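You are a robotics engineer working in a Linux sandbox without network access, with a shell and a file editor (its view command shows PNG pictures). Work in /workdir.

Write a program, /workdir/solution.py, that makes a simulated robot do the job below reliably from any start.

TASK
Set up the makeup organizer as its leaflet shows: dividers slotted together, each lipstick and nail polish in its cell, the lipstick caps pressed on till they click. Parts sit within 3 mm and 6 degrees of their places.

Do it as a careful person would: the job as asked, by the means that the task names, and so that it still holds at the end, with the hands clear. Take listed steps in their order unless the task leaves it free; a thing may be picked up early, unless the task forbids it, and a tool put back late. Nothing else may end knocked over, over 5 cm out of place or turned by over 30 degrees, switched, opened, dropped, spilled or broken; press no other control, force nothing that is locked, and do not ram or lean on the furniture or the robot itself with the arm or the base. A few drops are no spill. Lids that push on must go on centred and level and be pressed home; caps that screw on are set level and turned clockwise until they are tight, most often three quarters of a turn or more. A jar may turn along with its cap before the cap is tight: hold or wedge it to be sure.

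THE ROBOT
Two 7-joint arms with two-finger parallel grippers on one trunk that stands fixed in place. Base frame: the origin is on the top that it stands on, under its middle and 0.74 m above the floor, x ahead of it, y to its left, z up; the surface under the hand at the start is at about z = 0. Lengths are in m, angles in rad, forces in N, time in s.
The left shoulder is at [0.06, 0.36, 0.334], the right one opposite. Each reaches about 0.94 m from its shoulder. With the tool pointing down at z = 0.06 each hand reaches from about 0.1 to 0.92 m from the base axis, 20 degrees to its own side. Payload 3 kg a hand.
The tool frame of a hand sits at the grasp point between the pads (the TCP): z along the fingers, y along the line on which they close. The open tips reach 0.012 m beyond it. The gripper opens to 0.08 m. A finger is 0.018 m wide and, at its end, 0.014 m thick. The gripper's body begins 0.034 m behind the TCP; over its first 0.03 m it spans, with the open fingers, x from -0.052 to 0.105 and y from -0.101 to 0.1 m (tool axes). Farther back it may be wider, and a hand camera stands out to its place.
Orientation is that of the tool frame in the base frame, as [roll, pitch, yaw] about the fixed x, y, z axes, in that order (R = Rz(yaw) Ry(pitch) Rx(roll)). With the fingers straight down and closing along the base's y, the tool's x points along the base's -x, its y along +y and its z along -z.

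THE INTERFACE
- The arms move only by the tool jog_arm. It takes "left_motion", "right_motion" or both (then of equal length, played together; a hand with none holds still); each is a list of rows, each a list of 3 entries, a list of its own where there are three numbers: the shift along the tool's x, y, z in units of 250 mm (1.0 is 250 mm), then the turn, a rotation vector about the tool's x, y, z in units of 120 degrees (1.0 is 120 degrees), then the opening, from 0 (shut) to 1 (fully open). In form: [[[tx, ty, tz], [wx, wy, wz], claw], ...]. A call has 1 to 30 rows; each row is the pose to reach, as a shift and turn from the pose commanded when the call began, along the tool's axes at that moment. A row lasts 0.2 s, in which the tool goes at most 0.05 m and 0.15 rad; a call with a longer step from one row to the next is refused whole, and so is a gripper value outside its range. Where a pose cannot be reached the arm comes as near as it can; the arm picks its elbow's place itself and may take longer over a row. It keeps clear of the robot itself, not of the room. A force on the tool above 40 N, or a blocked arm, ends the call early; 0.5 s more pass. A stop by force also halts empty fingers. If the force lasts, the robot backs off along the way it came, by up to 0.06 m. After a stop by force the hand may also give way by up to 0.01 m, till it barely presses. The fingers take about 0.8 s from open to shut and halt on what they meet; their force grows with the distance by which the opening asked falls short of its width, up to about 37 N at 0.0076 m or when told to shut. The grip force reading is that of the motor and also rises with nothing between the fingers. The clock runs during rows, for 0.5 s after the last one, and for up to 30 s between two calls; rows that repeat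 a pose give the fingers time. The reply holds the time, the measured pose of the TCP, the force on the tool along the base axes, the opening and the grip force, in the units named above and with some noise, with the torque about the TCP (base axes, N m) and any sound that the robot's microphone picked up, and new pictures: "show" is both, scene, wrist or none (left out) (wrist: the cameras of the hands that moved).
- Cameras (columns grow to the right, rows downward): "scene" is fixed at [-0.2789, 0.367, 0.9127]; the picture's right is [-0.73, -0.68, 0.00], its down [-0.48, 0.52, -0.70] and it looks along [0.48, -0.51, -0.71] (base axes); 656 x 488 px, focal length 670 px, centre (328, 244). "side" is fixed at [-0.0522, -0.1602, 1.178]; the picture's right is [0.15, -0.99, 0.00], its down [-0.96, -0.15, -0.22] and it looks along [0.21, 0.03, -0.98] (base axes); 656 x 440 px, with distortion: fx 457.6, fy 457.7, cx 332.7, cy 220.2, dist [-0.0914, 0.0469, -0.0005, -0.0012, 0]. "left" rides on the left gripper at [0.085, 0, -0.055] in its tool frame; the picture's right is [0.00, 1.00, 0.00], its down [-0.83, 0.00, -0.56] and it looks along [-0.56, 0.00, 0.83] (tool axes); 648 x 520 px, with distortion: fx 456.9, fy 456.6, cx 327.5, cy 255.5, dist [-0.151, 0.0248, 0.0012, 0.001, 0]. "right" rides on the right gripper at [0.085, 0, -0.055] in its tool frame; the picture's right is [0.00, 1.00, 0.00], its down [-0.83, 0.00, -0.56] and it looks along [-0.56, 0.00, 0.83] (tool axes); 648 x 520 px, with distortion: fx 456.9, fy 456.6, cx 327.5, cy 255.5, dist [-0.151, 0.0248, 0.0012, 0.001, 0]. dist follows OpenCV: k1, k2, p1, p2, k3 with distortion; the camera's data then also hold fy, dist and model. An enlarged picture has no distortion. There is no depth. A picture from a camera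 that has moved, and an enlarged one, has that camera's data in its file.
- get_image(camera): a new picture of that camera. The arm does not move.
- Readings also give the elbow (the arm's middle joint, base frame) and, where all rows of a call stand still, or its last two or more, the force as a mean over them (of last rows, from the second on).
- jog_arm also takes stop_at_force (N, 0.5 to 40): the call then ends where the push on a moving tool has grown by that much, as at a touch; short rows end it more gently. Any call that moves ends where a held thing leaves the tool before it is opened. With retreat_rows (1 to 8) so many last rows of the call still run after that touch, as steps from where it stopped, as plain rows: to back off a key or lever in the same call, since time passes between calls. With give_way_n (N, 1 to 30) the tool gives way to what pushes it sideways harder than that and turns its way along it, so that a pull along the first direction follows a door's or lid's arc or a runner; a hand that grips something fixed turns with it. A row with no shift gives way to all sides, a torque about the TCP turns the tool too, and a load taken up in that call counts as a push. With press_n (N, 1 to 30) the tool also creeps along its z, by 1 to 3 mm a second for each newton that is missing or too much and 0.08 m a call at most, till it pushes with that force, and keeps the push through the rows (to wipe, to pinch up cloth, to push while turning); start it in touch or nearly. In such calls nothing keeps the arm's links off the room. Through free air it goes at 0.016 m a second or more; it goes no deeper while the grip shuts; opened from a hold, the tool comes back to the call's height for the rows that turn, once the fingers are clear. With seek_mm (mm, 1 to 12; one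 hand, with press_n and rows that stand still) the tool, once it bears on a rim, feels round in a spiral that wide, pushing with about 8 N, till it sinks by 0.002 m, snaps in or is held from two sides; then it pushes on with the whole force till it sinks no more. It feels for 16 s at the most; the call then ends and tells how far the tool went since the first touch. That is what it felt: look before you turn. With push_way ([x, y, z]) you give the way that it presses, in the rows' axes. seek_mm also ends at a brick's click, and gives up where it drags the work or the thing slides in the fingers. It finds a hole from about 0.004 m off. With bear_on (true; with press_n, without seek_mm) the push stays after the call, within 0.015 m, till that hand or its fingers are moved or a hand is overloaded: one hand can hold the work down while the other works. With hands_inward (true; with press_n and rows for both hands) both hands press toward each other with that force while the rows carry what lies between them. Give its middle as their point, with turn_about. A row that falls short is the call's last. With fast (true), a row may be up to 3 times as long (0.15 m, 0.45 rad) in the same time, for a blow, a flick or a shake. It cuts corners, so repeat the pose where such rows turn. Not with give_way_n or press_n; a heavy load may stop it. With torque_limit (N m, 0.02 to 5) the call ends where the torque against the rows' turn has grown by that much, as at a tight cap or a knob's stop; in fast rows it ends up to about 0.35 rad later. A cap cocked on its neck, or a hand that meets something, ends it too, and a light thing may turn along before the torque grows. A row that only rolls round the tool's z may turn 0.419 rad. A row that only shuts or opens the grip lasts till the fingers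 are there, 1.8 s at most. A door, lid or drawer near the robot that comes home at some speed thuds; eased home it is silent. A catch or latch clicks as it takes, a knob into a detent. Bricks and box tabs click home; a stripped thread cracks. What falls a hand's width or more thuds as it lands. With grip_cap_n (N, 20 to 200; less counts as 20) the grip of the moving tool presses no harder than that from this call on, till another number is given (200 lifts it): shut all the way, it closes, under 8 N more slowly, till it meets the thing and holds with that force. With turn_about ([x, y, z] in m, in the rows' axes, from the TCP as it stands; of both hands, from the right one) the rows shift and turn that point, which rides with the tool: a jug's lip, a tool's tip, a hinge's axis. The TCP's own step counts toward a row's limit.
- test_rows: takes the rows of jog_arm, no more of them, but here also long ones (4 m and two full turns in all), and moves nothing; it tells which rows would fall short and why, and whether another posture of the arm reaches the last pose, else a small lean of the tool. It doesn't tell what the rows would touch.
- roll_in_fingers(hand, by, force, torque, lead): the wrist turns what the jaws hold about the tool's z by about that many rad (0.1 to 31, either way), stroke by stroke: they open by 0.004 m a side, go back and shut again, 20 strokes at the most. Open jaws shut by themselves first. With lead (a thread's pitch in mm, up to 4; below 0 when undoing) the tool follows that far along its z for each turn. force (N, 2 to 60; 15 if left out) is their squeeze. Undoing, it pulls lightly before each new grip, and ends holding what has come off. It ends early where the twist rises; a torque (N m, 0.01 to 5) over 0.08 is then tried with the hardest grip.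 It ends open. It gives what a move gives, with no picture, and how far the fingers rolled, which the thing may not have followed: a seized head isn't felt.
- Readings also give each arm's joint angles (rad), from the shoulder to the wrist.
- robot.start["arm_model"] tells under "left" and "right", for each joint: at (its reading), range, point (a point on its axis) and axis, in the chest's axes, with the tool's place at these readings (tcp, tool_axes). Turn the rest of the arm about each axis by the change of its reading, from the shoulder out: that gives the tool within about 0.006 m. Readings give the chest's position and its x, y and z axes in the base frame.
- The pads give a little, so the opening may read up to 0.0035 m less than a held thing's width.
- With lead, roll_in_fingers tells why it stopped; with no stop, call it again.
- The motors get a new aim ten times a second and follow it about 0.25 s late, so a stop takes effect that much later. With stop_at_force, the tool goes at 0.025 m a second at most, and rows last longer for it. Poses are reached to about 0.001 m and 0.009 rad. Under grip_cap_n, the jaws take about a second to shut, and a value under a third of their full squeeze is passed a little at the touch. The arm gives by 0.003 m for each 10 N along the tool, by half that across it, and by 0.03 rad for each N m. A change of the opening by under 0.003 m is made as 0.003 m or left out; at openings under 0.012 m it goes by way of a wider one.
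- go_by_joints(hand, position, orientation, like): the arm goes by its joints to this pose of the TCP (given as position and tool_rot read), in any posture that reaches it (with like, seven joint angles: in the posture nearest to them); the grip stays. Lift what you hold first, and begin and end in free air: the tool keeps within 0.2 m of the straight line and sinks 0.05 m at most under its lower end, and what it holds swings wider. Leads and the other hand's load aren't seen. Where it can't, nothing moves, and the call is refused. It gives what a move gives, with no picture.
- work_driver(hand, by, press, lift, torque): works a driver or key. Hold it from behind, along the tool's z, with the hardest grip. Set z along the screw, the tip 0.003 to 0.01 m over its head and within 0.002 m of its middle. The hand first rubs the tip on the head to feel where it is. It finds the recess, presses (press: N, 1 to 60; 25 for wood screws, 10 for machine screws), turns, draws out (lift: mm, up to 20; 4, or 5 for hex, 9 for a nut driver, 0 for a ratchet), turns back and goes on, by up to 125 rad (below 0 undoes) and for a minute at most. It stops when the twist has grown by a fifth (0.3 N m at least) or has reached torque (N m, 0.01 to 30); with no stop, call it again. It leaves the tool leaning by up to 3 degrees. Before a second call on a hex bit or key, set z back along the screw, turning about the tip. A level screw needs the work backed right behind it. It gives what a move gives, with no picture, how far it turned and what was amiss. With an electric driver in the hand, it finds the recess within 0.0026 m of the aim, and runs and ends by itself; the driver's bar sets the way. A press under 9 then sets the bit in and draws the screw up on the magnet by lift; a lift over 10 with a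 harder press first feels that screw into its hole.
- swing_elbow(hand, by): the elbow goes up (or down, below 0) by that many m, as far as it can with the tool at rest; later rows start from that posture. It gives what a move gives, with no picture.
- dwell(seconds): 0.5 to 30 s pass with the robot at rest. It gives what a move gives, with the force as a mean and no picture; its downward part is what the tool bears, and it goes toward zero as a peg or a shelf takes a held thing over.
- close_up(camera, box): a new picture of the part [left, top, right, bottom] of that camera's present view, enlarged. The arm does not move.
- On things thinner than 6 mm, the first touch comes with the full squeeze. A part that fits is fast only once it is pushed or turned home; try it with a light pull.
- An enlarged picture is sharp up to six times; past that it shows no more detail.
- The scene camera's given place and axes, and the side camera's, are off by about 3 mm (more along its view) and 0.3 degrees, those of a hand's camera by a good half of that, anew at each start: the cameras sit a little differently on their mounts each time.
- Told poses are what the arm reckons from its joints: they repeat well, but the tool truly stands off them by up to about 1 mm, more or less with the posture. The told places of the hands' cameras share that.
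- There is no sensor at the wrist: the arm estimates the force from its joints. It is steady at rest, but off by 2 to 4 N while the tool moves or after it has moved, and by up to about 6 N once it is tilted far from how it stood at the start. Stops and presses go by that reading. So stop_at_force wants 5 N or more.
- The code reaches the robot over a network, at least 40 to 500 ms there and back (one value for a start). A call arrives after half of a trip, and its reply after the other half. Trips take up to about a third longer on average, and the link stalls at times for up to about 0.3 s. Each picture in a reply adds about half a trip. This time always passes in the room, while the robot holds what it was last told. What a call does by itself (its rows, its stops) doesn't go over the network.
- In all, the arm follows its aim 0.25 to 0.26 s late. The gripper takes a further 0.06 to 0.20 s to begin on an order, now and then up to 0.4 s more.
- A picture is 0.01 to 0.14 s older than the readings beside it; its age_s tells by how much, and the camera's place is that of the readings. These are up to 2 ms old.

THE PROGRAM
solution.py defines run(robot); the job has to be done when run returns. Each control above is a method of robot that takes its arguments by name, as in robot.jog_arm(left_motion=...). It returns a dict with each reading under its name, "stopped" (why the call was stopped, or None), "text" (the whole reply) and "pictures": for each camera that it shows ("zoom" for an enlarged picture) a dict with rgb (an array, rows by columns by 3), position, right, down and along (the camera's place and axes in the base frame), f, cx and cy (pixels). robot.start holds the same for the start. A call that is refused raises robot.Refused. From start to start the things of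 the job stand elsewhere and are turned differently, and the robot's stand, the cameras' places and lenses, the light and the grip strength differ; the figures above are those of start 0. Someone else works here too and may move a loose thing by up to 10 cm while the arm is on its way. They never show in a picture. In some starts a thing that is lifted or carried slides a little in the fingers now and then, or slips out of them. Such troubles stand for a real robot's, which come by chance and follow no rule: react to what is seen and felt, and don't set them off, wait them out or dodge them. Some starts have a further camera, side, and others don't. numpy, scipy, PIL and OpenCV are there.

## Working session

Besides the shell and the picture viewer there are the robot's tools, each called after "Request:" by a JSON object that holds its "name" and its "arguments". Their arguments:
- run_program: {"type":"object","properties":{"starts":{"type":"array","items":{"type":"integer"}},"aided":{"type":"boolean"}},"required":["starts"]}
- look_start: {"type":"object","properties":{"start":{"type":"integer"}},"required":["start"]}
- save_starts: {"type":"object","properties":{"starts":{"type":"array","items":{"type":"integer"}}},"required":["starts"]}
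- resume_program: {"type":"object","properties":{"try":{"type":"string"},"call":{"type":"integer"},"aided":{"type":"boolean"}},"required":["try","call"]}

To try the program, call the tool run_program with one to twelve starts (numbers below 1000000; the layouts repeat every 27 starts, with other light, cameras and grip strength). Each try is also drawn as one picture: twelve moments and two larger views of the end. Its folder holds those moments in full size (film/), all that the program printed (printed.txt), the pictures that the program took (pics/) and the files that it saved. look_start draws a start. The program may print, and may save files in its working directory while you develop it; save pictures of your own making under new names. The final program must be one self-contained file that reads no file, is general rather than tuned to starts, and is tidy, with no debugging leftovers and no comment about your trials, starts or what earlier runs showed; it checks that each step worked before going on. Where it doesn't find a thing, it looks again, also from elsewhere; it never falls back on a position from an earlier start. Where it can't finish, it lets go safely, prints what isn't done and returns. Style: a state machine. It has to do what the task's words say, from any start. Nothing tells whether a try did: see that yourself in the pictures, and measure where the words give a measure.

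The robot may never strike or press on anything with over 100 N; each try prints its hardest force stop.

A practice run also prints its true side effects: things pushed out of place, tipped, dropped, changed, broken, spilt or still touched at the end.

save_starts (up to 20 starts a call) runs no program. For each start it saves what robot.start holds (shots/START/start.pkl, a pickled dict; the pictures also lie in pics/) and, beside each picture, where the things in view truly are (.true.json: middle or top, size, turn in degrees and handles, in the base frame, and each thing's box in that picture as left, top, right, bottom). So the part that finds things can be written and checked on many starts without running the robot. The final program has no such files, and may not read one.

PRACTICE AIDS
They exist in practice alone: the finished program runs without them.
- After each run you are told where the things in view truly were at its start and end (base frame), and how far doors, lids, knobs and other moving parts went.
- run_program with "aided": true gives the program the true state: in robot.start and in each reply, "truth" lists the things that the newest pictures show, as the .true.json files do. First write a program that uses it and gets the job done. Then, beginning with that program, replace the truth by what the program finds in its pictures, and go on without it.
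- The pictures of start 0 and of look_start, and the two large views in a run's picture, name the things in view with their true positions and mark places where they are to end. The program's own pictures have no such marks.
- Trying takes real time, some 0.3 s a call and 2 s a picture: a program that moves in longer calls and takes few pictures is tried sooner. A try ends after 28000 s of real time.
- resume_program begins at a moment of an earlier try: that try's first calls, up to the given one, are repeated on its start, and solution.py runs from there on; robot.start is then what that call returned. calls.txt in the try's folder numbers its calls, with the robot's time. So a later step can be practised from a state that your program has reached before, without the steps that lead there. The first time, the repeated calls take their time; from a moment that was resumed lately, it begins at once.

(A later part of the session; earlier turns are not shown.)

```bash
cd /workdir/dev; wc -l src/*.py; cat t50.py; cat src/g_plan.py
```

```text
   111 src/a_geom.py
   382 src/b_arm.py
   129 src/c_drive.py
   295 src/d_things.py
   378 src/e_see.py
   317 src/f_find.py
   349 src/g_plan.py
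   503 src/h_job.py
  2464 total
# flat divider: teleport plan
from t34 import *
def one(a):
    run,k,seed=a; J=job_at(run,first_state(run)); T=J.table; r=np.random.default_rng(seed)
    d=T.parts[k]
    if k: T.parts[0].put_on(T.tray,J.places[0].poses()[0])
    d.base=d.local=None
    for _ in range(99):
        d.pose=shift(*T.tray.middle[:2]+r.normal(0,0.08,2))@d.set_down(turn(Z,r.uniform(0,6.3))@turn(X,r.choice([-1,1])*math.pi/2))
        if d.gap_to(d.pose,J.room.obstacles(d))>0.003 and T.tray.distance(d.skin).min()>0: break
    else: return
    at=d.middle; gap=d.gap_to(d.pose,J.room.obstacles(d)); out=[]; place=J.places[min(k,1)]
    for step in range(6):
        t0=time.time()
        try: pick,pl=J.next_pick([d],place)
        except Setback as e: out.append(str(e)); break
        th=pick.grasp.thing; arm=pick.reach.arm; P=J.planner(); put=pl and P.put_in(arm,pick.grasp,pl)
        g=inverse(pick.grasp.hold); s='%s %s x%.0f t%.0f c%.1f'%(th.name[:5],arm.name[0],g[0,3]*1e3,tilt(pick.grasp.pose)/DEG,pick.cost)
        if put: out.append(s+' IN t%.0f'%(tilt(put.pose)/DEG)); break
        use,put=P.put_aside(arm,pick.grasp,pl)
        if put is None: out.append('no put'); break
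        th.put_on(None,put.pose@pick.grasp.hold); out.append(s+' -> t%.0f u%.1f up%s %.0fs'%(tilt(put.pose)/DEG,use,th.pose[2,:3].round().astype(int),time.time()-t0))
    return run[-7:],at[:2],'gap %.0f'%(gap*1e3),out
if __name__=='__main__':
    runs=sorted(os.path.basename(d) for d in glob.glob('/workdir/runs/027*'))
    with mp.Pool(2) as P:
        for r in P.imap(one,[(run,i%2,i) for i,run in enumerate(runs)]): print(*r,flush=True)


# ---------------------------------------------------------------- where the parts belong, and how to get them there

COLUMNS = dict(zip(COLOURS, (-60, -20, 20, 60)))
CAP_SEAT, CAP_LOOSE = 35.8 * MM, 10 * MM
# A hand that leans more than the second angle hides the lipstick under the cap from its own camera.
MOST_TILT, MOST_CAP_TILT, MOST_DIVIDER_TILT = 62 * DEG, 54 * DEG, 40 * DEG
TOLERANCE = {LONG: (2.2 * MM, 3 * DEG), SHORT: (2.2 * MM, 4 * DEG), LIPSTICK: (2.3 * MM, 4 * DEG),
             POLISH: (2.9 * MM, 5 * DEG), CAP: (9 * MM, 10 * DEG)}


class Place:
    """A place in the tray, whose label is at -y. A cap's place is on the lipstick in that cell."""

    def __init__(self, table, kind, colour, x, y, yaws):
        self.table, self.kind, self.colour = table, kind, colour
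        self.local, self.yaws = shift(x * MM, y * MM, SEAT[TRAY]), yaws
        self.parts = [part for part in table.parts if part.kind == kind and part.colour in (None, colour)]
        self.lipstick = next((part for part in table.parts
                              if kind == CAP and (part.kind, part.colour) == (LIPSTICK, colour)), None)
        self.release_height = CAP_LOOSE if kind == CAP else 0
        self.most_tilt = {CAP: MOST_CAP_TILT, LONG: MOST_DIVIDER_TILT, SHORT: MOST_DIVIDER_TILT}.get(kind, MOST_TILT)
        self.name = "cap of the " + self.lipstick.name if kind == CAP else self.parts[0].name

    def poses(self):
        seat = self.table.tray.pose @ self.local
        if self.kind == CAP:
            seat = make_pose(apply(self.lipstick.pose, (0, 0, CAP_SEAT)), seat[:3, :3])
        return [seat @ turn(Z, yaw) for yaw in self.yaws]

    def suits(self, grasp):
        return tilt(self.poses()[0] @ inverse(grasp.hold)) < self.most_tilt

    def filled(self):
        """A stand-in for what will be in this place."""
        thing = Thing(CAPPED if self.kind == CAP else self.kind, self.colour)
        thing.pose = self.table.tray.pose @ self.local @ turn(Z, self.yaws[0])
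        return thing

    def nearest_pose(self, thing):
        """The pose in this place that a thing gets to with the least turn."""
        pose = min(self.poses(), key=lambda pose: norm(twist_between(pose, thing.pose)[3:]))
        return pose @ turn(Z, twist_between(pose, thing.pose)[5]) if thing.is_round else pose

    def miss(self, thing):
        """How far a thing is from this place: its middle in metres, and its turn in radians."""
        pose = self.nearest_pose(thing)
        return norm(thing.middle - apply(pose, thing.shape.middle)), norm(twist_between(pose, thing.pose)[3:])

    def occupant(self):
        tray = self.table.tray
        if tray.pose is None or (self.kind == CAP and self.lipstick.base is not tray):
            return None
        return next((part for part in self.parts if part.base is tray and part in self.table.parts
                     and (np.array(self.miss(part)) < TOLERANCE[self.kind]).all()), None)

    def is_done(self):
        return self.lipstick.kind == CAPPED if self.kind == CAP else self.occupant() is not None


def leaflet_places(table):
    """The places in the order of the leaflet's steps."""
    return ([Place(table, LONG, None, 0, -4, (0, math.pi))]
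            + [Place(table, SHORT, None, x, 0, (math.pi / 2,)) for x in (0, -40, 40)]
            + [Place(table, LIPSTICK, colour, x, -20, CIRCLE) for colour, x in COLUMNS.items()]
            + [Place(table, CAP, colour, x, -20, CIRCLE) for colour, x in COLUMNS.items()]
            + [Place(table, POLISH, colour, x, 16, CIRCLE[::6]) for colour, x in COLUMNS.items()])


HOVER = 0.085
PITCHES = np.radians([0, 12, -12, 25, -25, 38, -34, -39, 46, 52, 60])
RELEASE_PLAY, FINGER_TIP, FINGER_HALF_WIDTH = 7 * MM, 12 * MM, 9 * MM
TABLE_MARGIN = 2.5 * MM
EASY_POSTURE, AWKWARD_POSTURE = 0.25, 2.2

# Where the fingers may take each kind: towards the camera and up from the foot, the width there (all mm), the cost.
GRIPS = {LONG: [(20, 28, 4, 0), (-20, 28, 4, 0.6), (58, 28, 4, 0.8), (-58, 28, 4, 1.2)],
         SHORT: [(-18, 28, 4, 0), (18, 28, 4, 0.5)],
         LIPSTICK: [(0, 53, 17.8, 0), (0, 29, 23.6, 0.3)], POLISH: [(0, 54, 17.4, 0), (0, 65, 17.4, 0.3)],
         CAPPED: [(0, 63, 24, 0), (0, 29, 24, 0.3)],
         CAP: [(0, 27, 23.7, 0), (0, 17, 23.7, 0.2), (0, 7, 23.7, 0.4)]}
# A divider that lies flat is taken across its width and stood on end, so that it can then be taken by its faces.
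EDGE_GRIPS = {LONG: [(x, 14, 28, 0) for x in (-62, 62)] + [(x, 14, 28, 0.6) for x in (-20, 20)],
              SHORT: [(x, 14, 28, 0) for x in (-22, 22)]}
# A lying thing may be taken a little askew, for the closing fingers turn it square.
SKEW_GRIPS = {LIPSTICK: (0, 24, 23.6, 0.4), CAPPED: (0, 35, 24, 0.4), POLISH: (0, 18, 31.8, 0.8),
              CAP: (0, 17, 23.7, 0.2)}
SKEWS, SKEW_LENGTH = np.radians([0, 11, -11, 22, -22]), 35 * MM
# A lying cap may also be taken by its ends or across its corners: the turn from the usual grip, and the grip.
END_GRIPS = [(90, (0, 17.3, 34.6, 0.8)), (55, (0, 17.3, 41.5, 2.5)), (-55, (0, 17.3, 41.5, 2.5))]

Grasp = collections.namedtuple("Grasp", "cost thing pose hold width opening")
Reach = collections.namedtuple("Reach", "cost arm pose joints way")
Pick = collections.namedtuple("Pick", "cost grasp reach")


def tightness(gap):
    return 80 * max(0, 0.009 - gap)


def tilt(pose):
    """The angle between a tool and straight down."""
    return math.acos(np.clip(-pose[Z, Z], -1, 1))


def around(balls, point, distance=0.3):
    return balls[norm(balls[:, :3] - point) < distance + balls[:, 3]]


def grip_frames(thing):
    """The most upright tool poses that take a thing, each with the width, the cost and a skew."""
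    pose, found = thing.pose, []
    if thing.is_divider:
        lines = [side * pose[:3, Z if thing.lies_flat else Y] for side in (-1, 1)]
    elif abs(pose[Z, Z]) > 0.995:
        lines = rot(Z, CIRCLE + heading(pose[:3, X]))[..., X]
    else:
        lines = [side * unit(np.cross(pose[:3, Z], UP)) for side in (-1, 1)]
    grips = list(itertools.product(lines, (EDGE_GRIPS if thing.lies_flat else GRIPS)[thing.kind], [0]))
    if thing.kind in SKEW_GRIPS and abs(pose[Z, Z]) < 0.2:
        grips += itertools.product(lines, [SKEW_GRIPS[thing.kind]], SKEWS)
        grips += [(rot(Z, yaw * DEG) @ line, grip, 0) for line in lines for yaw, grip in END_GRIPS if thing.kind == CAP]
    for closing, (x, z, width, cost), skew in grips:
        down = unit(closing * closing[Z] - UP)
        axes = np.column_stack([np.cross(closing, down), closing, down])
        side = math.copysign(1, axes[:, X] @ pose[:3, X])
        found.append((make_pose(apply(pose, (side * x * MM, 0, z * MM)), axes), width * MM, cost + 3 * abs(skew), skew))
    return found


class Planner:
    """Chooses how to take a thing and where to let go of it. It holds for one state of the table."""

    def __init__(self, room, shunned):
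        self.room, self.table, self.shunned = room, room.table, shunned
        self.reaches, self.puts = {}, {}

    def reach(self, arm, pose, way=UP):
        """How an arm comes down to a tool pose along a straight way, or None."""
        key = (arm.name, way is UP, *pose.round(3).ravel())
        if key not in self.reaches:
            self.reaches[key] = self.room.best_posture(arm, [above(pose, HOVER, way), pose], shun=self.shunned)
        return self.reaches[key] and Reach(self.reaches[key][0], arm, pose, self.reaches[key][1], way)

    def slanting_reach(self, arm, grasp):
        """Close to its own foot an arm has no room to rise straight up, but it can come in the way its hand leans."""
        way = UP - unit(grasp.pose[:3, Z] * (1, 1, 0))
        if tilt(grasp.pose) < 5 * DEG or norm((grasp.pose[:3, 3] - arm.shoulder)[:2]) > 0.25:
            return None
        reach = self.reach(arm, grasp.pose, way)
        if reach:
            balls = around(self.room.obstacles(grasp.thing), grasp.thing.middle)
            for pose in line_between(grasp.pose, above(grasp.pose, HOVER, way), 0.01):
                if min(self.room.hand_gap(pose, grasp.opening, balls), grasp.thing.gap_to(pose @ grasp.hold, balls)) < 2 * MM:
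                    return None
        return reach and reach._replace(cost=reach.cost + 0.5)

    def grasps(self, thing, obstacles=None):
        """The grasps that the surroundings leave room for, the best first."""
        room, own, found = self.room, thing.balls(), []
        balls = around(room.obstacles() if obstacles is None else obstacles, thing.middle)
        for (frame, width, cost, skew), pitch in itertools.product(grip_frames(thing), PITCHES):
            square = frame @ turn(Y, pitch)
            if thing.lies_flat:
                if square[:3, Z] @ unit(thing.middle - square[:3, 3]) < 0.5:
                    continue
                square = above(square, FINGER_TIP * math.cos(pitch) + FINGER_HALF_WIDTH * abs(math.sin(pitch)) + MM / 2)
            rise = max(0, TABLE_MARGIN - room.hand_height(square, width + 0.02))
            square = above(square, rise)
            if rise > 6.5 * MM or box_gap(hand_boxes(width + 3 * MM), square, own) < 0.8 * MM:
                continue
            pose = make_pose(square[:3, 3], rot(Z, skew) @ square[:3, :3])
            span = width * math.cos(skew) + SKEW_LENGTH * abs(math.sin(skew))
            gap, opening = max((room.hand_gap(pose, span + play, balls), span + play) for play in (0.009, 0.018))
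            hold = inverse(square) @ thing.pose
            if thing.is_round:
                by_ends = abs(hold[Y, Z]) > 0.95
                hold = hold @ turn(Z, heading(hold[Z, :3]) if by_ends else heading(hold[Y, :3]) - math.pi / 2)
            if gap > 2 * MM:
                found.append(Grasp(cost + 0.5 * abs(pitch) + tightness(gap), thing, pose, hold, width, opening))
        return sorted(found, key=lambda grasp: grasp.cost)

    def picks(self, grasps, bound=lambda: np.inf):
        """The grasps that an arm can reach, for as long as they may cost less than the bound."""
        for grasp in grasps:
            if grasp.cost + EASY_POSTURE > bound():
                return
            for arm in self.room.arms:
                reach = self.reach(arm, grasp.pose) or self.slanting_reach(arm, grasp)
                if reach and grasp.cost + reach.cost < bound():
                    yield Pick(grasp.cost + reach.cost, grasp, reach)

    def can_take(self, thing, obstacles):
        return any(True for _ in self.picks(self.grasps(thing, obstacles)))

    def put(self, arm, grasp, goals, least_gap):
        """The easiest way to bring a held thing to one of the goals, or None."""
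        room, opening, options, best = self.room, grasp.width + RELEASE_PLAY, [], None
        poses = [goal @ inverse(grasp.hold) for goal in goals]
        if tilt(poses[0]) > MOST_TILT or room.hand_height(poses[0], opening) < TABLE_MARGIN - 1 * MM:
            return None
        balls = around(room.obstacles(grasp.thing), goals[0][:3, 3])
        for pose in poses:
            gap = room.hand_gap(pose, opening, balls)
            if gap > least_gap:
                options.append((tightness(gap) + tilt(pose), pose))
        for cost, pose in sorted(options, key=lambda option: option[0]):
            if best and cost + EASY_POSTURE > best.cost:
                break
            reach = self.reach(arm, pose)
            if reach and (best is None or cost + reach.cost < best.cost):
                best = reach._replace(cost=cost + reach.cost)
        return best

    def put_in(self, arm, grasp, place):
        key = (arm.name, place, *grasp.hold.round(3).ravel())
        if key not in self.puts:
            goals = [above(pose, place.release_height) for pose in place.poses()]
            self.puts[key] = self.put(arm, grasp, goals, 1.2 * MM) if place.suits(grasp) else None
        return self.puts[key]

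    def direct_pick(self, things, place, good_enough=0.0):
        """The best pick from which one of the things can go straight to the place, or None."""
        best = Pick(np.inf, None, None)
        grasps = sorted((grasp for thing in things for grasp in self.grasps(thing)), key=lambda grasp: grasp.cost)
        grasps = [grasp for grasp in grasps if place.suits(grasp)]
        for pick in self.picks(grasps, lambda: best.cost - EASY_POSTURE if best.cost > good_enough else 0):
            put = self.put_in(pick.reach.arm, pick.grasp, place)
            if put and pick.cost + put.cost < best.cost:
                best = pick._replace(cost=pick.cost + put.cost)
        return best if best.grasp else None

    def press(self, cap, top, arm_at_hand):
        """The easiest way to set the shut fingers on the top of a cap, flat if it can be, or None."""
        balls, yaws = self.room.obstacles(cap), heading(self.table.tray.pose[:3, X]) + CIRCLE[::2]
        for pitches in ([0], [12, -12], [25, -25], [38]):
            poses = [shift(*top) @ turn(Z, yaw) @ TOOL_DOWN @ turn(Y, pitch * DEG)
                     @ shift(np.sign(pitch) * FINGER_HALF_WIDTH, 0, -FINGER_TIP) for yaw in yaws for pitch in pitches]
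            reaches = [self.reach(arm, pose) for pose in poses if self.room.hand_gap(pose, 0, balls) > 3 * MM
                       for arm in self.room.arms]
            if any(reaches):
                return min(filter(None, reaches), key=lambda reach: reach.cost + (reach.arm is not arm_at_hand))
        return None

    def free_spots(self, thing):
        """Open places on the table, the best first."""
        spots = np.array([(x, y) for x in np.arange(0.2, 0.58, 0.025) for y in np.arange(-0.55, 0.4, 0.025)])
        balls = self.room.obstacles(thing)
        balls = balls[balls[:, Z] < 0.2][::5]
        space = np.array([(norm(balls[:, :2] - spot) - balls[:, 3]).min() for spot in spots]) - thing.shape.radius
        score = np.minimum(space, 0.08) - 0.08 * norm(spots - (0.36, -0.05))
        score[space < 0.015] = -np.inf
        found = []
        while len(found) < 5 and np.isfinite(score.max()):
            found.append(spots[score.argmax()])
            score[norm(spots - found[-1]) < 0.12] = -np.inf
        return found

    def set_downs(self, arm, grasp):
        """Ways to put a held thing down on an open place: standing if it can be, else lying in one of many turns."""
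        thing = grasp.thing
        ways = [np.eye(4)] if thing.kind != CAP or thing.examined else []
        ways += [turn(axis, side * math.pi / 2) for axis in ((Y, X) if thing.kind == POLISH else (Y,)) for side in (-1, 1)]
        for way, spot in itertools.product(ways, self.free_spots(thing)):
            goals = [shift(*spot) @ thing.set_down(turn(Z, yaw) @ way) for yaw in CIRCLE]
            groups = [goals] if way[Z, Z] > 0.5 else [goals[k:k + 3] for k in range(0, len(goals), 3)]
            yield from filter(None, (self.put(arm, grasp, group, 4 * MM) for group in groups))

    def put_as_taken(self, arm, grasp):
        """A way to put a thing down with the hand leaning as when it took it, right below if that is free, or None."""
        thing, balls, taken = grasp.thing, self.room.obstacles(), grasp.pose @ grasp.hold
        for spot in [thing.middle[:2]] + self.free_spots(thing):
            goals = [shift(*spot) @ thing.set_down(turn(Z, yaw) @ taken) for yaw in CIRCLE]
            for group in (goals[:1], goals) if thing.gap_to(goals[0], balls) > 3 * MM else ():
                put = self.put(arm, grasp, group, 2 * MM)
                if put:
                    return put
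        return None

    def put_aside(self, arm, grasp, place):
        """Where to put down a thing that cannot go to its place as it is held, and how much that helps (0 to 2)."""
        thing, best = grasp.thing, (-np.inf, None)
        believed = thing.base, thing.local
        for put in itertools.islice(self.set_downs(arm, grasp), 16):
            thing.put_on(None, put.pose @ grasp.hold)
            pick = place and self.direct_pick([thing], place, 2 * AWKWARD_POSTURE)
            if pick or place is None:
                use = 2 - 0.2 * max(0, pick.cost - 2 * AWKWARD_POSTURE) if pick else 2
            else:
                use = int(best[0] < 1 and (thing.pose[Z, Z] > 0.95 or self.can_stand_up(thing)))
            thing.base, thing.local = believed
            best = max(best, (use - 0.4 * max(0, put.cost - AWKWARD_POSTURE), put), key=lambda option: option[0])
            if best[0] == 2:
                break
        return best

    def can_stand_up(self, thing):
        return any(True for _ in self.picks([grasp for grasp in self.grasps(thing) if self.stands_up(grasp)]))

    def stands_up(self, grasp):
        return self.room.hand_height(inverse(grasp.hold), grasp.opening) > TABLE_MARGIN - 1 * MM

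    def relay_pick(self, things, place):
        """The best pick from which one of the things can be put down where it is easier to take, or None."""
        best, tried = (-99, None), collections.Counter()
        grasps = [grasp._replace(cost=grasp.cost + (0 if self.stands_up(grasp) else 1.5))
                  for thing in things for grasp in self.grasps(thing)]
        picks = list(itertools.islice(self.picks(sorted(grasps, key=lambda grasp: grasp.cost)), 40))
        for pick in sorted(picks, key=lambda pick: pick.cost):
            sort = (pick.reach.arm, *pick.grasp.hold[(Z, X, Z), (Z, Z, X)].round(1))
            tried[sort] += 1
            if tried[sort] == 1 and len(tried) <= 5:
                best = max(best, (self.put_aside(pick.reach.arm, pick.grasp, place)[0], pick), key=lambda b: b[0])
                if best[0] == 2:
                    break
        return best[1]

    def blockers(self, thing):
        """The fewest parts that have to go for a thing to be taken; those in the tray stay if they can."""
        near = [part for part in self.table.known(thing) if part in self.table.parts
                and not (part.is_divider and part.base) and norm(part.middle - thing.middle) < 0.2]
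        if not self.can_take(thing, self.room.obstacles(*near)):
            return []
        for part in sorted(near, key=lambda part: (part.base is None, -norm(part.middle - thing.middle))):
            rest = [other for other in near if other is not part]
            if self.can_take(thing, self.room.obstacles(*rest)):
                near = rest
        return near

    def clearing_pick(self, things, depth=1):
        """A pick that takes away a part that stands in the way of one of the things, or None."""
        blockers = [part for thing in things for part in self.blockers(thing)]
        for part in sorted(blockers, key=lambda part: part.base is not None):
            pick = self.relay_pick([part], None)
            if pick:
                return pick
        return self.clearing_pick(blockers, depth - 1) if depth else None

    def early_pick(self, places, but):
        """A pick that brings out into the open a part that could not be taken once the tray is full, or None."""
        loose = [part for part in self.table.parts if part.base is None]
        later = np.concatenate([self.room.obstacles(*loose)] + [place.filled().balls() for place in places])
        for part in loose:
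            if part not in but and not self.can_take(part, later):
                pick = self.relay_pick([part], None) or self.clearing_pick([part])
                if pick:
                    return pick
        return None
```

```bash
cd /workdir/dev; cat src/h_job.py
```

```text
# ---------------------------------------------------------------- the job

OVERVIEW = [(0.4, 0.22), (0.15, -0.04), (0.45, -0.1), (0.3, -0.3), (0.2, -0.56), (0.55, -0.55)]
SEARCH_GRID = np.array([(x, y) for x in (0.1, 0.33, 0.56) for y in (-0.7, -0.42, -0.14, 0.14, 0.42)])
CALIBRATION_VIEWS = [(0.17, 0, 0), (0.33, 34, 90), (0.2, 60, 180), (0.2, -12, 270), (0.3, 62, 0), (0.17, 34, 180),
                     (0.3, -8, 90)]
FAST, SLOW, CREEP = 15 * MM, 3 * MM, 1 * MM
ENTRY, LONG_SLIDE = 34 * MM, 8 * MM
NUDGES = np.array([(0, 0), (1, 0), (-1, 0), (0, 1), (0, -1), (2, 0), (-2, 0)])
TRAY_HALVES = [[(x, -0.044, 0), (x + 0.09, 0.044, 0.06)] for x in (-0.09, 0)]
MOST_SETBACKS, MOST_REPEATS, MOST_PICKS = 60, 12, 10


def is_large(change):
    return norm(change[:3]) > 15 * MM or norm(change[3:]) > 12 * DEG


class Job:
    """A state machine: each state is a method that does one step and returns the next state."""

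    def __init__(self, robot):
        self.table = Table()
        self.driver = Driver(robot, self.table)
        self.room = self.driver.room
        self.places = leaflet_places(self.table)
        self.place = self.arm = self.grasp = self.target = self.view = None
        self.setbacks, self.picks, self.examinations = (collections.Counter() for _ in range(3))
        self.troubles = (Setback, robot.Refused)
        self.misses = self.approaches = 0
        self.inspected = False

    def run(self):
        state = self.survey
        while state:
            try:
                state = state()
            except self.troubles as setback:
                print("setback:", setback)
                self.setbacks[str(setback)] += 1
                hopeless = self.setbacks.total() > MOST_SETBACKS or self.setbacks[str(setback)] > MOST_REPEATS
                state = self.give_up if hopeless else self.recover

    # ---- looking

    def planner(self):
        return Planner(self.room, self.driver.shunned)

    def look(self, arm):
        self.view = self.driver.picture(arm)
        self.table.update([self.view])
        return self.view

    def view_of(self, point, distance, arms, pitches=(34, 22, 46, 10), yaws=CIRCLE[::2]):
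        """Bring a camera to look at a point and take a picture, or return None."""
        balls, options = self.room.obstacles(), []
        for rank, pitch in enumerate(pitches):
            for arm, yaw in itertools.product(arms, yaws):
                pose = viewing_pose(point, distance, yaw, pitch * DEG)
                if min(self.room.hand_gap(pose, FULL_OPENING, balls), self.room.hand_height(pose, 0) - 0.04) > 0.02:
                    found = self.room.best_posture(arm, [pose], shun=self.driver.shunned)
                    if found:
                        options.append((found[0] + 0.3 * rank + 0.1 * abs(found[1] - arm.joints).max(), arm, found[1]))
            if any(option[0] < 0.3 * rank + 0.6 for option in options):
                break
        for _, arm, joints in sorted(options, key=lambda option: option[0])[:3]:
            if self.driver.try_to_bring(arm, joints):
                return self.driver.picture(arm)
        return None

    def survey(self):
        left, right = self.driver.arms
        for arm in self.driver.arms:
            self.driver.jog(arm, above(arm.aim, max(0, 0.35 - arm.pose[Z, 3])))
        views = [self.view_of((x, y, 0), 0.46, [left if y > -0.2 else right]) for x, y in OVERVIEW]
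        views = [view for view in views if view]
        self.table.update(views)
        self.table.find_wall(views)
        return self.choose

    def calibrate(self):
        tray = self.table.tray
        arm = next(arm for arm in self.driver.arms[::-1] if not arm.calibrated)
        views = [self.view_of(tray.middle, distance, [arm], (pitch, (pitch + 34) / 2),
                              heading(tray.pose[:3, X]) + np.radians([yaw, yaw - 35, yaw + 35]))
                 for distance, pitch, yaw in CALIBRATION_VIEWS]
        views = [view for view in views if view]
        self.table.find_front(tray, views)
        arm.calibrated = calibrate(arm, views, self.table) < 1.8 * MM
        if not arm.calibrated:
            arm.mount_error = np.eye(4)
            self.table.update(views[-1:])
            raise Setback("the views of the tray disagree")
        return self.choose

    def search(self):
        """Look for what is lost, near where it was first, and each time from other places and with other turns."""
        table, random = self.table, np.random.default_rng(self.setbacks.total())
        near = [thing.last_seen[:2, 3] for thing in table.lost() if thing.last_seen is not None]
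        spots = sorted(SEARCH_GRID + random.uniform(-0.06, 0.06, SEARCH_GRID.shape),
                       key=lambda spot: norm(spot - (near[0] if near else OVERVIEW[2])))
        for count, (x, y) in enumerate(near + spots):
            view = self.view_of((x, y, 0), 0.42, self.driver.arms, yaws=random.choice(CIRCLE, 7, replace=False))
            if view:
                table.update([view])
            for part in table.lost() if view and table.tray.pose is not None else ():
                clues = [patch[0] for patch in table.patches(part, [view])[:2]] + [(x, y, 0.02)] * (count < len(near))
                for clue in clues:
                    if part in table.parts and part.pose is None:
                        self.look_around(part, clue, random.choice(CIRCLE))
            if not table.lost():
                return self.choose
        raise Setback("not found: " + ", ".join(thing.name for thing in table.lost()))

    def look_around(self, part, point, yaw):
        """Look at a point from three sides for a part that may have fallen there."""
        views = [self.view_of(point, 0.27, self.driver.arms, (8, 18), yaw + np.radians(side + np.array([0, 20, -20, 40])))
                 for side in (0, 120, 240)]
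        views = [view for view in views if view]
        self.table.update(views)
        if len(views) > 1 and part.pose is None:
            self.table.find_fallen(part, views, point)

    def examine(self):
        """Look at one end of a cap, to learn which is the open one. Where that fails twice, move it into the open."""
        cap = self.unexamined_caps()[0]
        self.examinations[cap] += 1
        if self.examinations[cap] > 2:
            del self.examinations[cap]
            planner = self.planner()
            pick = planner.relay_pick([cap], None) or planner.clearing_pick([cap])
            if pick:
                return self.begin(pick, None)
            cap.lose()
            raise Setback("a cap can be neither seen nor taken")
        view = self.view_of(cap.middle, 0.19, self.driver.arms, (-4, 6, -14),
                            heading(cap.pose[:3, Z]) + np.radians([0, 180, 25, -25, 155, -155]))
        if view:
            self.table.update([view])
            if self.confirm(cap, [view]):
                self.table.find_mouth(cap, view)
            if cap.examined:
                del self.examinations[cap]
            else:
                self.driver.shunned.append((view.arm.name, view.arm.joints))
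        return self.choose

    def unexamined_caps(self):
        return [part for part in self.table.parts if part.kind == CAP and not part.examined]

    def confirm(self, thing, views):
        """Measure a resting thing. Tells whether the views show it; it is lost if they show that it is not there."""
        table, believed = self.table, thing.pose
        if believed is not None:
            if table.measure(thing, views) > FAIR_FIT:
                return True
            likeness, sights = table.settle(thing, views, 6 * MM)
            if likeness > FAIR_LIKENESS and sights > 0.15:
                return True
            thing.pose = believed
            if judge(thing, views, table.known(thing))[1] < 0.3:
                return False
            thing.lose()
        raise Setback("the %s is not where it was" % thing.name)

    def look_closely(self, arm, thing):
        """Measure a resting thing, after what it rests on, from where the hand is. Tells whether it was seen."""
        view = self.look(arm)
        if thing.base is not None:
            self.confirm(thing.base, [view])
        return self.confirm(thing, [view]) and self.confirm(thing, [self.driver.close_up(view, thing.skin)])

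    def look_at_load(self, view):
        arm = view.arm
        self.table.measure_held(arm.load, self.driver.close_up(view, arm.load.skin))

    # ---- one part

    def choose(self):
        table = self.table
        if table.lost():
            return self.search
        if not all(arm.calibrated for arm in self.driver.arms):
            return self.calibrate
        self.place = place = next((place for place in self.places if not place.is_done()), None)
        if self.arm and self.arm.load:
            self.place = place if place and self.arm.load in place.parts else None
            return self.carry
        if self.unchecked_dividers():
            return self.check_seating
        for self.place in self.places:
            if self.place.kind == CAP and self.place.occupant():
                return self.press
        self.place, placed = place, [other.occupant() for other in self.places]
        for stray in table.strays():
            is_due = place and stray in place.parts and stray.kind != CAP
            return self.begin(*self.next_pick([stray], place if is_due else None))
        if not self.inspected and (place is None or any(part not in placed for part in table.riders(table.tray))):
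            return self.inspect
        if place is None:
            return self.finish
        if place.kind == CAP and self.unexamined_caps():
            return self.examine
        things = [part for part in place.parts if part in table.parts and part not in placed]
        return self.begin(*self.next_pick(things, place))

    def begin(self, pick, place):
        if self.picks[pick.grasp.thing] >= MOST_PICKS:
            raise Setback("the %s has been taken too often" % pick.grasp.thing.name)
        self.arm, self.grasp, self.target, self.place = pick.reach.arm, pick.grasp, pick.reach, place
        self.approaches += 1
        if self.approaches % 4 == 0 and self.grasp.thing.base is None:
            self.grasp.thing.lose()
            return self.search
        return self.approach

    def next_pick(self, things, place):
        """What to take next, and the place that it is for: None if it only has to be moved aside."""
        planner = self.planner()
        pick = place and place.kind not in (LONG, SHORT) and planner.early_pick(self.places, things)
        if pick and self.picks[pick.grasp.thing] < 3:
            return pick, None
        pick = (place and planner.direct_pick(things, place)) or planner.relay_pick(things, place)
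        if pick:
            return pick, place
        pick = planner.clearing_pick(things)
        if pick:
            return pick, None
        self.driver.shunned.clear()
        self.inspected = False
        raise Setback("no way to take the " + things[0].name)

    def approach(self):
        """Come down to the part in two stages, and aim anew at each."""
        driver, table, arm, grasp, thing = self.driver, self.table, self.arm, self.grasp, self.grasp.thing
        grip = inverse(thing.pose) @ grasp.pose
        driver.set_opening(arm, grasp.opening)
        driver.bring(arm, self.target.joints)
        pose, low = grasp.pose, thing.balls()[:, Z].max() + 12 * MM - self.room.hand_height(grasp.pose, 0)
        for height in (min(max(low, 35 * MM), HOVER), None):
            if not self.look_closely(arm, thing) and not height:
                driver.shunned.append((arm.name, self.target.joints))
                raise Setback("the %s could not be seen" % thing.name)
            for other in table.known(table.leaflet, thing):
                if height and other.base is None and norm(other.middle - thing.middle) < 0.1:
                    table.measure(other, showing(other, [self.view]))
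            change, pose = twist_between(pose, thing.pose @ grip), thing.pose @ grip
            if (is_large(change) or (thing.kind == CAP and self.place and not thing.examined)
                    or self.room.hand_gap(pose, grasp.opening, self.room.obstacles()) < 1.2 * MM):
                raise Setback("things near the %s have moved" % thing.name)
            driver.jog(arm, above(pose, arm.aim[Z, 3] - pose[Z, 3], self.target.way), FAST)
            if height and not driver.feel(arm, above(pose, height, self.target.way), SLOW, 12):
                driver.shunned.append((arm.name, self.target.joints))
                raise Setback("the hand met something above the " + thing.name)
        self.grasp = grasp._replace(pose=pose)
        return self.take

    def take(self):
        driver, arm, grasp, thing = self.driver, self.arm, self.grasp, self.grasp.thing
        if not driver.feel(arm, grasp.pose, SLOW, 12):
            driver.shunned.append((arm.name, self.target.joints))
            raise Setback("the hand met something on its way to the " + thing.name)
        if thing.lies_flat:
            self.sink(grasp.pose, -4.5 * MM, 5)
        driver.set_opening(arm, 0)
        if not max(grasp.width - 4.5 * MM, 0.6 * MM) < arm.gap < grasp.width + 2 * MM:
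            driver.set_opening(arm, grasp.opening)
            raise Setback("the fingers did not close on the " + thing.name)
        miss = twist_between(arm.pose, grasp.pose)
        thing.base, thing.examined = arm, thing.examined and not thing.is_divider
        thing.local = thing.hold = twist_pose(miss * (1, 0, 1, 0, 1, 0)) @ grasp.hold
        arm.load, arm.held_gap, self.inspected = thing, arm.gap, False
        self.misses = self.approaches = 0
        self.picks[thing] += 1
        self.rise(arm)
        return self.carry

    def rise(self, arm):
        start, way = arm.aim, self.target.way if self.target and self.target.arm is arm else UP
        self.driver.jog(arm, above(start, 30 * MM, way), SLOW)
        self.driver.jog(arm, above(start, HOVER, way), FAST)

    def carry(self):
        arm, place, thing = self.arm, self.place, self.arm.load
        self.look_at_load(self.driver.picture(arm))
        is_loose = norm((thing.hold - self.grasp.hold)[:3, 3]) > LONG_SLIDE and not thing.is_divider
        planner, grasp = self.planner(), self.grasp._replace(hold=thing.hold)
        self.target = place and self.misses < len(NUDGES) and not is_loose and planner.put_in(arm, grasp, place)
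        state = self.insert if self.target else self.set_down
        self.target = (self.target or (not is_loose and planner.put_aside(arm, grasp, place)[1])
                       or planner.put_as_taken(arm, grasp))
        if self.target is None:
            raise Setback("no way to put down the " + thing.name)
        self.driver.bring(arm, self.target.joints)
        return state

    def aim_at_place(self, views):
        """Measure the held thing and its place in more pictures. Gives the tool pose at which it is in place."""
        place, thing, tray = self.place, self.arm.load, self.table.tray
        is_close = bool(views)
        views.append(self.look(self.arm))
        self.confirm(tray, views)
        if is_close:
            foot = apply(place.nearest_pose(thing), thing.shape.skin[thing.shape.skin[:, Z] < 20 * MM])
            views.append(self.driver.close_up(views[-1], np.concatenate([thing.skin, foot])))
            self.table.measure_held(thing, views[-1])
        else:
            self.look_at_load(views[-1])
        if not self.confirm(place.lipstick or tray, views) and is_close:
            self.driver.shunned.append((self.arm.name, self.target.joints))
            raise Setback("the place of the %s could not be seen" % thing.name)
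        seat = place.nearest_pose(thing) @ inverse(thing.local)
        if is_large(twist_between(self.target.pose, above(seat, place.release_height))):
            raise Setback("the place of the %s has moved" % thing.name)
        return seat

    def slot_entry(self, seat):
        """Tool poses that dip one end of the long divider into its slot, lay it against the wall, and level it."""
        thing = self.arm.load
        end = np.sign(thing.local[X, X]) * thing.shape.bounds[1, X]
        corner = seat @ thing.local @ shift(x=end)
        return [corner @ shift(x=np.sign(end) * outward * MM, z=height * MM) @ turn(Y, rise * MM / (2 * end))
                @ shift(x=-end) @ inverse(thing.local)
                for outward, height, rise in ((-1.5, 30, 8), (-1.5, 18, 8), (1.5, 18, 8), (1.5, 18, 0))]

    def insert(self):
        driver, arm, place, thing, views = self.driver, self.arm, self.place, self.arm.load, []
        seat = self.aim_at_place(views)
        driver.jog(arm, above(seat, arm.aim[Z, 3] - seat[Z, 3]), FAST)
        self.misses += 1
        if not driver.feel(arm, above(seat, ENTRY), SLOW, 12):
            raise Setback("the %s met something above the tray" % thing.name)
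        seat = self.aim_at_place(views)
        forward = unit(seat[:3, X] * (1, 1, 0))
        along, across = NUDGES[(self.misses - 1) % len(NUDGES)] * (0.8 if thing.is_divider else 1.5) * MM
        seat = shift(*along * forward + across * np.cross(UP, forward)) @ seat
        if thing.is_divider:
            self.slot_in(seat)
        else:
            driver.feel(arm, above(seat, ENTRY - 2 * MM), CREEP, 8)
            self.sink(seat, place.release_height or -2.5 * MM, 8)
        goal = place.nearest_pose(thing)
        left = thing.middle[Z] - apply(goal, thing.shape.middle)[Z]
        print("inserted", thing.name, "left %.1f" % (left * 1e3))
        if (left > (CAP_LOOSE + 2.5 * MM if thing.kind == CAP else 8 * MM)
                or place.miss(thing)[1] > TOLERANCE[place.kind][1]):
            raise Setback("the %s did not go in" % thing.name)
        self.let_go(self.table.tray, goal if thing.is_divider or thing.kind == CAP else above(thing.pose, -left))
        return self.check

    def sink(self, seat, height, force):
        """Lower the hand gently from where it is aimed to a height over its seat. Tells whether it got there."""
        aim = self.arm.aim
        return self.driver.feel(self.arm, above(aim, seat[Z, 3] + height - aim[Z, 3]), CREEP, force)

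    def slot_in(self, seat):
        """Lower a divider into its slots, and push it home if it sticks near the bottom."""
        arm = self.arm
        entry = self.slot_entry(seat) if arm.load.kind == LONG else [above(seat, ENTRY - 2 * MM)]
        if all(self.driver.feel(arm, pose, CREEP, 8) for pose in entry):
            self.sink(seat, -2.5 * MM, 8)
            if 1 * MM < arm.pose[Z, 3] - seat[Z, 3] < 10 * MM:
                self.sink(seat, -5 * MM, 22)

    def set_down(self):
        arm, thing = self.arm, self.arm.load
        self.look_at_load(self.look(arm))
        pose = self.target.pose
        drop = (pose @ thing.local)[Z, 3] + thing.shape.lowest((pose @ thing.local)[:3, :3])
        pose = above(pose, -drop)
        self.driver.feel(arm, above(pose, 6 * MM), SLOW, 12)
        self.driver.feel(arm, above(pose, -1.5 * MM), CREEP, 6)
        self.let_go(None, thing.pose)
        return self.check

    def let_go(self, base, pose):
        arm = self.arm
        arm.load.put_on(base, pose)
        arm.load = None
        self.driver.set_opening(arm, self.grasp.width + RELEASE_PLAY)
        self.rise(arm)

    def check(self):
        self.look_closely(self.arm, self.grasp.thing)
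        return self.choose

    def check_seating(self):
        """Look at a divider from the side, since a hand sees it edge on and so cannot tell how deep it sits."""
        divider, tray = self.unchecked_dividers()[0], self.table.tray
        view = self.view_of(divider.middle, 0.2, self.driver.arms, (-4, 6, -12),
                            heading(divider.pose[:3, X]) + np.radians([90, -90, 70, -70, 110, -110, 50, -50, 130, -130]))
        if view is None:
            raise Setback("no way to look at the " + divider.name)
        self.table.update([view])
        if self.confirm(tray, [view]):
            views = [self.driver.close_up(view, np.concatenate([divider.skin, divider.skin + 0.02 * UP]))]
            if self.table.measure_seating(divider, divider.pose, views) > FAIR_FIT:
                divider.examined = True
                return self.choose
        self.driver.shunned.append((view.arm.name, view.arm.joints))
        raise Setback("the %s could not be seen in its slots" % divider.name)

    def unchecked_dividers(self):
        return [part for part in self.table.riders(self.table.tray) if part.is_divider and not part.examined]

    def press(self):
        """Press a cap that sits loosely on its lipstick home with the shut fingers."""
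        driver, place = self.driver, self.place
        cap = place.occupant()
        top = apply(place.poses()[0], (0, 0, cap.shape.bounds[1, Z]))
        reach = self.planner().press(cap, top, self.arm)
        if reach is None:
            driver.shunned.clear()
            raise Setback("no way to press the " + place.name)
        arm = self.arm = reach.arm
        self.inspected = False
        driver.set_opening(arm, 0)
        driver.bring(arm, reach.joints)
        self.look_closely(arm, cap)
        pose = shift(*(cap.middle - top)[:2]) @ reach.pose
        if is_large(twist_between(reach.pose, pose)):
            raise Setback("the %s has moved" % place.name)
        driver.jog(arm, above(pose, HOVER), FAST)
        clicked = driver.feel(arm, above(pose, 14 * MM), SLOW, 12) and self.push_home(pose)
        print("pressed", (arm.pose[Z, 3] - pose[Z, 3]) * 1e3, clicked)
        self.rise(arm)
        if not clicked:
            raise Setback("the %s did not click" % place.name)
        self.table.parts.remove(cap)
        place.lipstick.become(CAPPED)
        self.look_closely(arm, place.lipstick)
        return self.choose

    def push_home(self, pose):
        """Push down harder step by step, and keep the fingers from drifting sideways. Tells whether it clicked."""
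        driver, arm = self.driver, self.arm
        idle = arm.force[Z]
        self.sink(pose, -2 * MM, 5)
        clicked = False
        while arm.aim[Z, 3] > pose[Z, 3] - 14 * MM:
            clicked |= "snap" in driver.reply["text"]
            if arm.force[Z] - idle > (10 if clicked else 31):
                break
            drift = arm.pose[:2, 3] - pose[:2, 3]
            if not driver.jog(arm, shift(*-0.6 * drift, -1.2 * MM) @ arm.aim, pause=1):
                break
        return clicked or "snap" in driver.reply["text"]

    def inspect(self):
        """Measure all that is in the tray from two sides."""
        tray, sightings = self.table.tray, collections.defaultdict(list)
        for side in (math.pi / 2, -math.pi / 2):
            view = self.view_of(tray.middle, 0.22, self.driver.arms, (16, 26, 34),
                                heading(tray.pose[:3, X]) + side + np.radians([0, -25, 25, -50, 50]))
            if view is None:
                continue
            self.table.update([view])
            self.confirm(tray, [view])
            views = [self.driver.close_up(view, apply(tray.pose, box_corners(np.array([half]))))
                     for half in TRAY_HALVES]
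            self.confirm(tray, [view] + views)
            for part in self.table.riders(tray):
                if self.confirm(part, showing(part, views)):
                    sightings[part].append(part.local[:3, 3])
        if not sightings:
            raise Setback("the tray could not be seen")
        for part, places in sightings.items():
            part.local = make_pose(np.mean(places, 0), part.local[:3, :3])
        self.inspected = True
        return self.choose

    def recover(self):
        for arm in self.driver.arms:
            if self.room.hand_height(arm.pose, arm.opening) < 0.09:
                self.rise(arm)
        return self.choose

    def give_up(self):
        """Put down what is held: on an open place if there is a way to one, else right under the hand."""
        arm, self.place = self.arm, None
        with contextlib.suppress(*self.troubles):
            if arm and arm.load:
                self.carry()
                self.set_down()
        with contextlib.suppress(*self.troubles):
            if arm and arm.load:
                self.driver.feel(arm, above(arm.aim, -arm.aim[Z, 3]), SLOW, 6)
                self.let_go(None, arm.load.pose)
            self.recover()
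        return self.finish

    def finish(self):
        for arm in self.driver.arms:
            with contextlib.suppress(*self.troubles):
                self.driver.park(arm)
        for place in self.places:
            if not place.is_done():
                print("not done:", place.name)


def run(robot):
    Job(robot).run()
```

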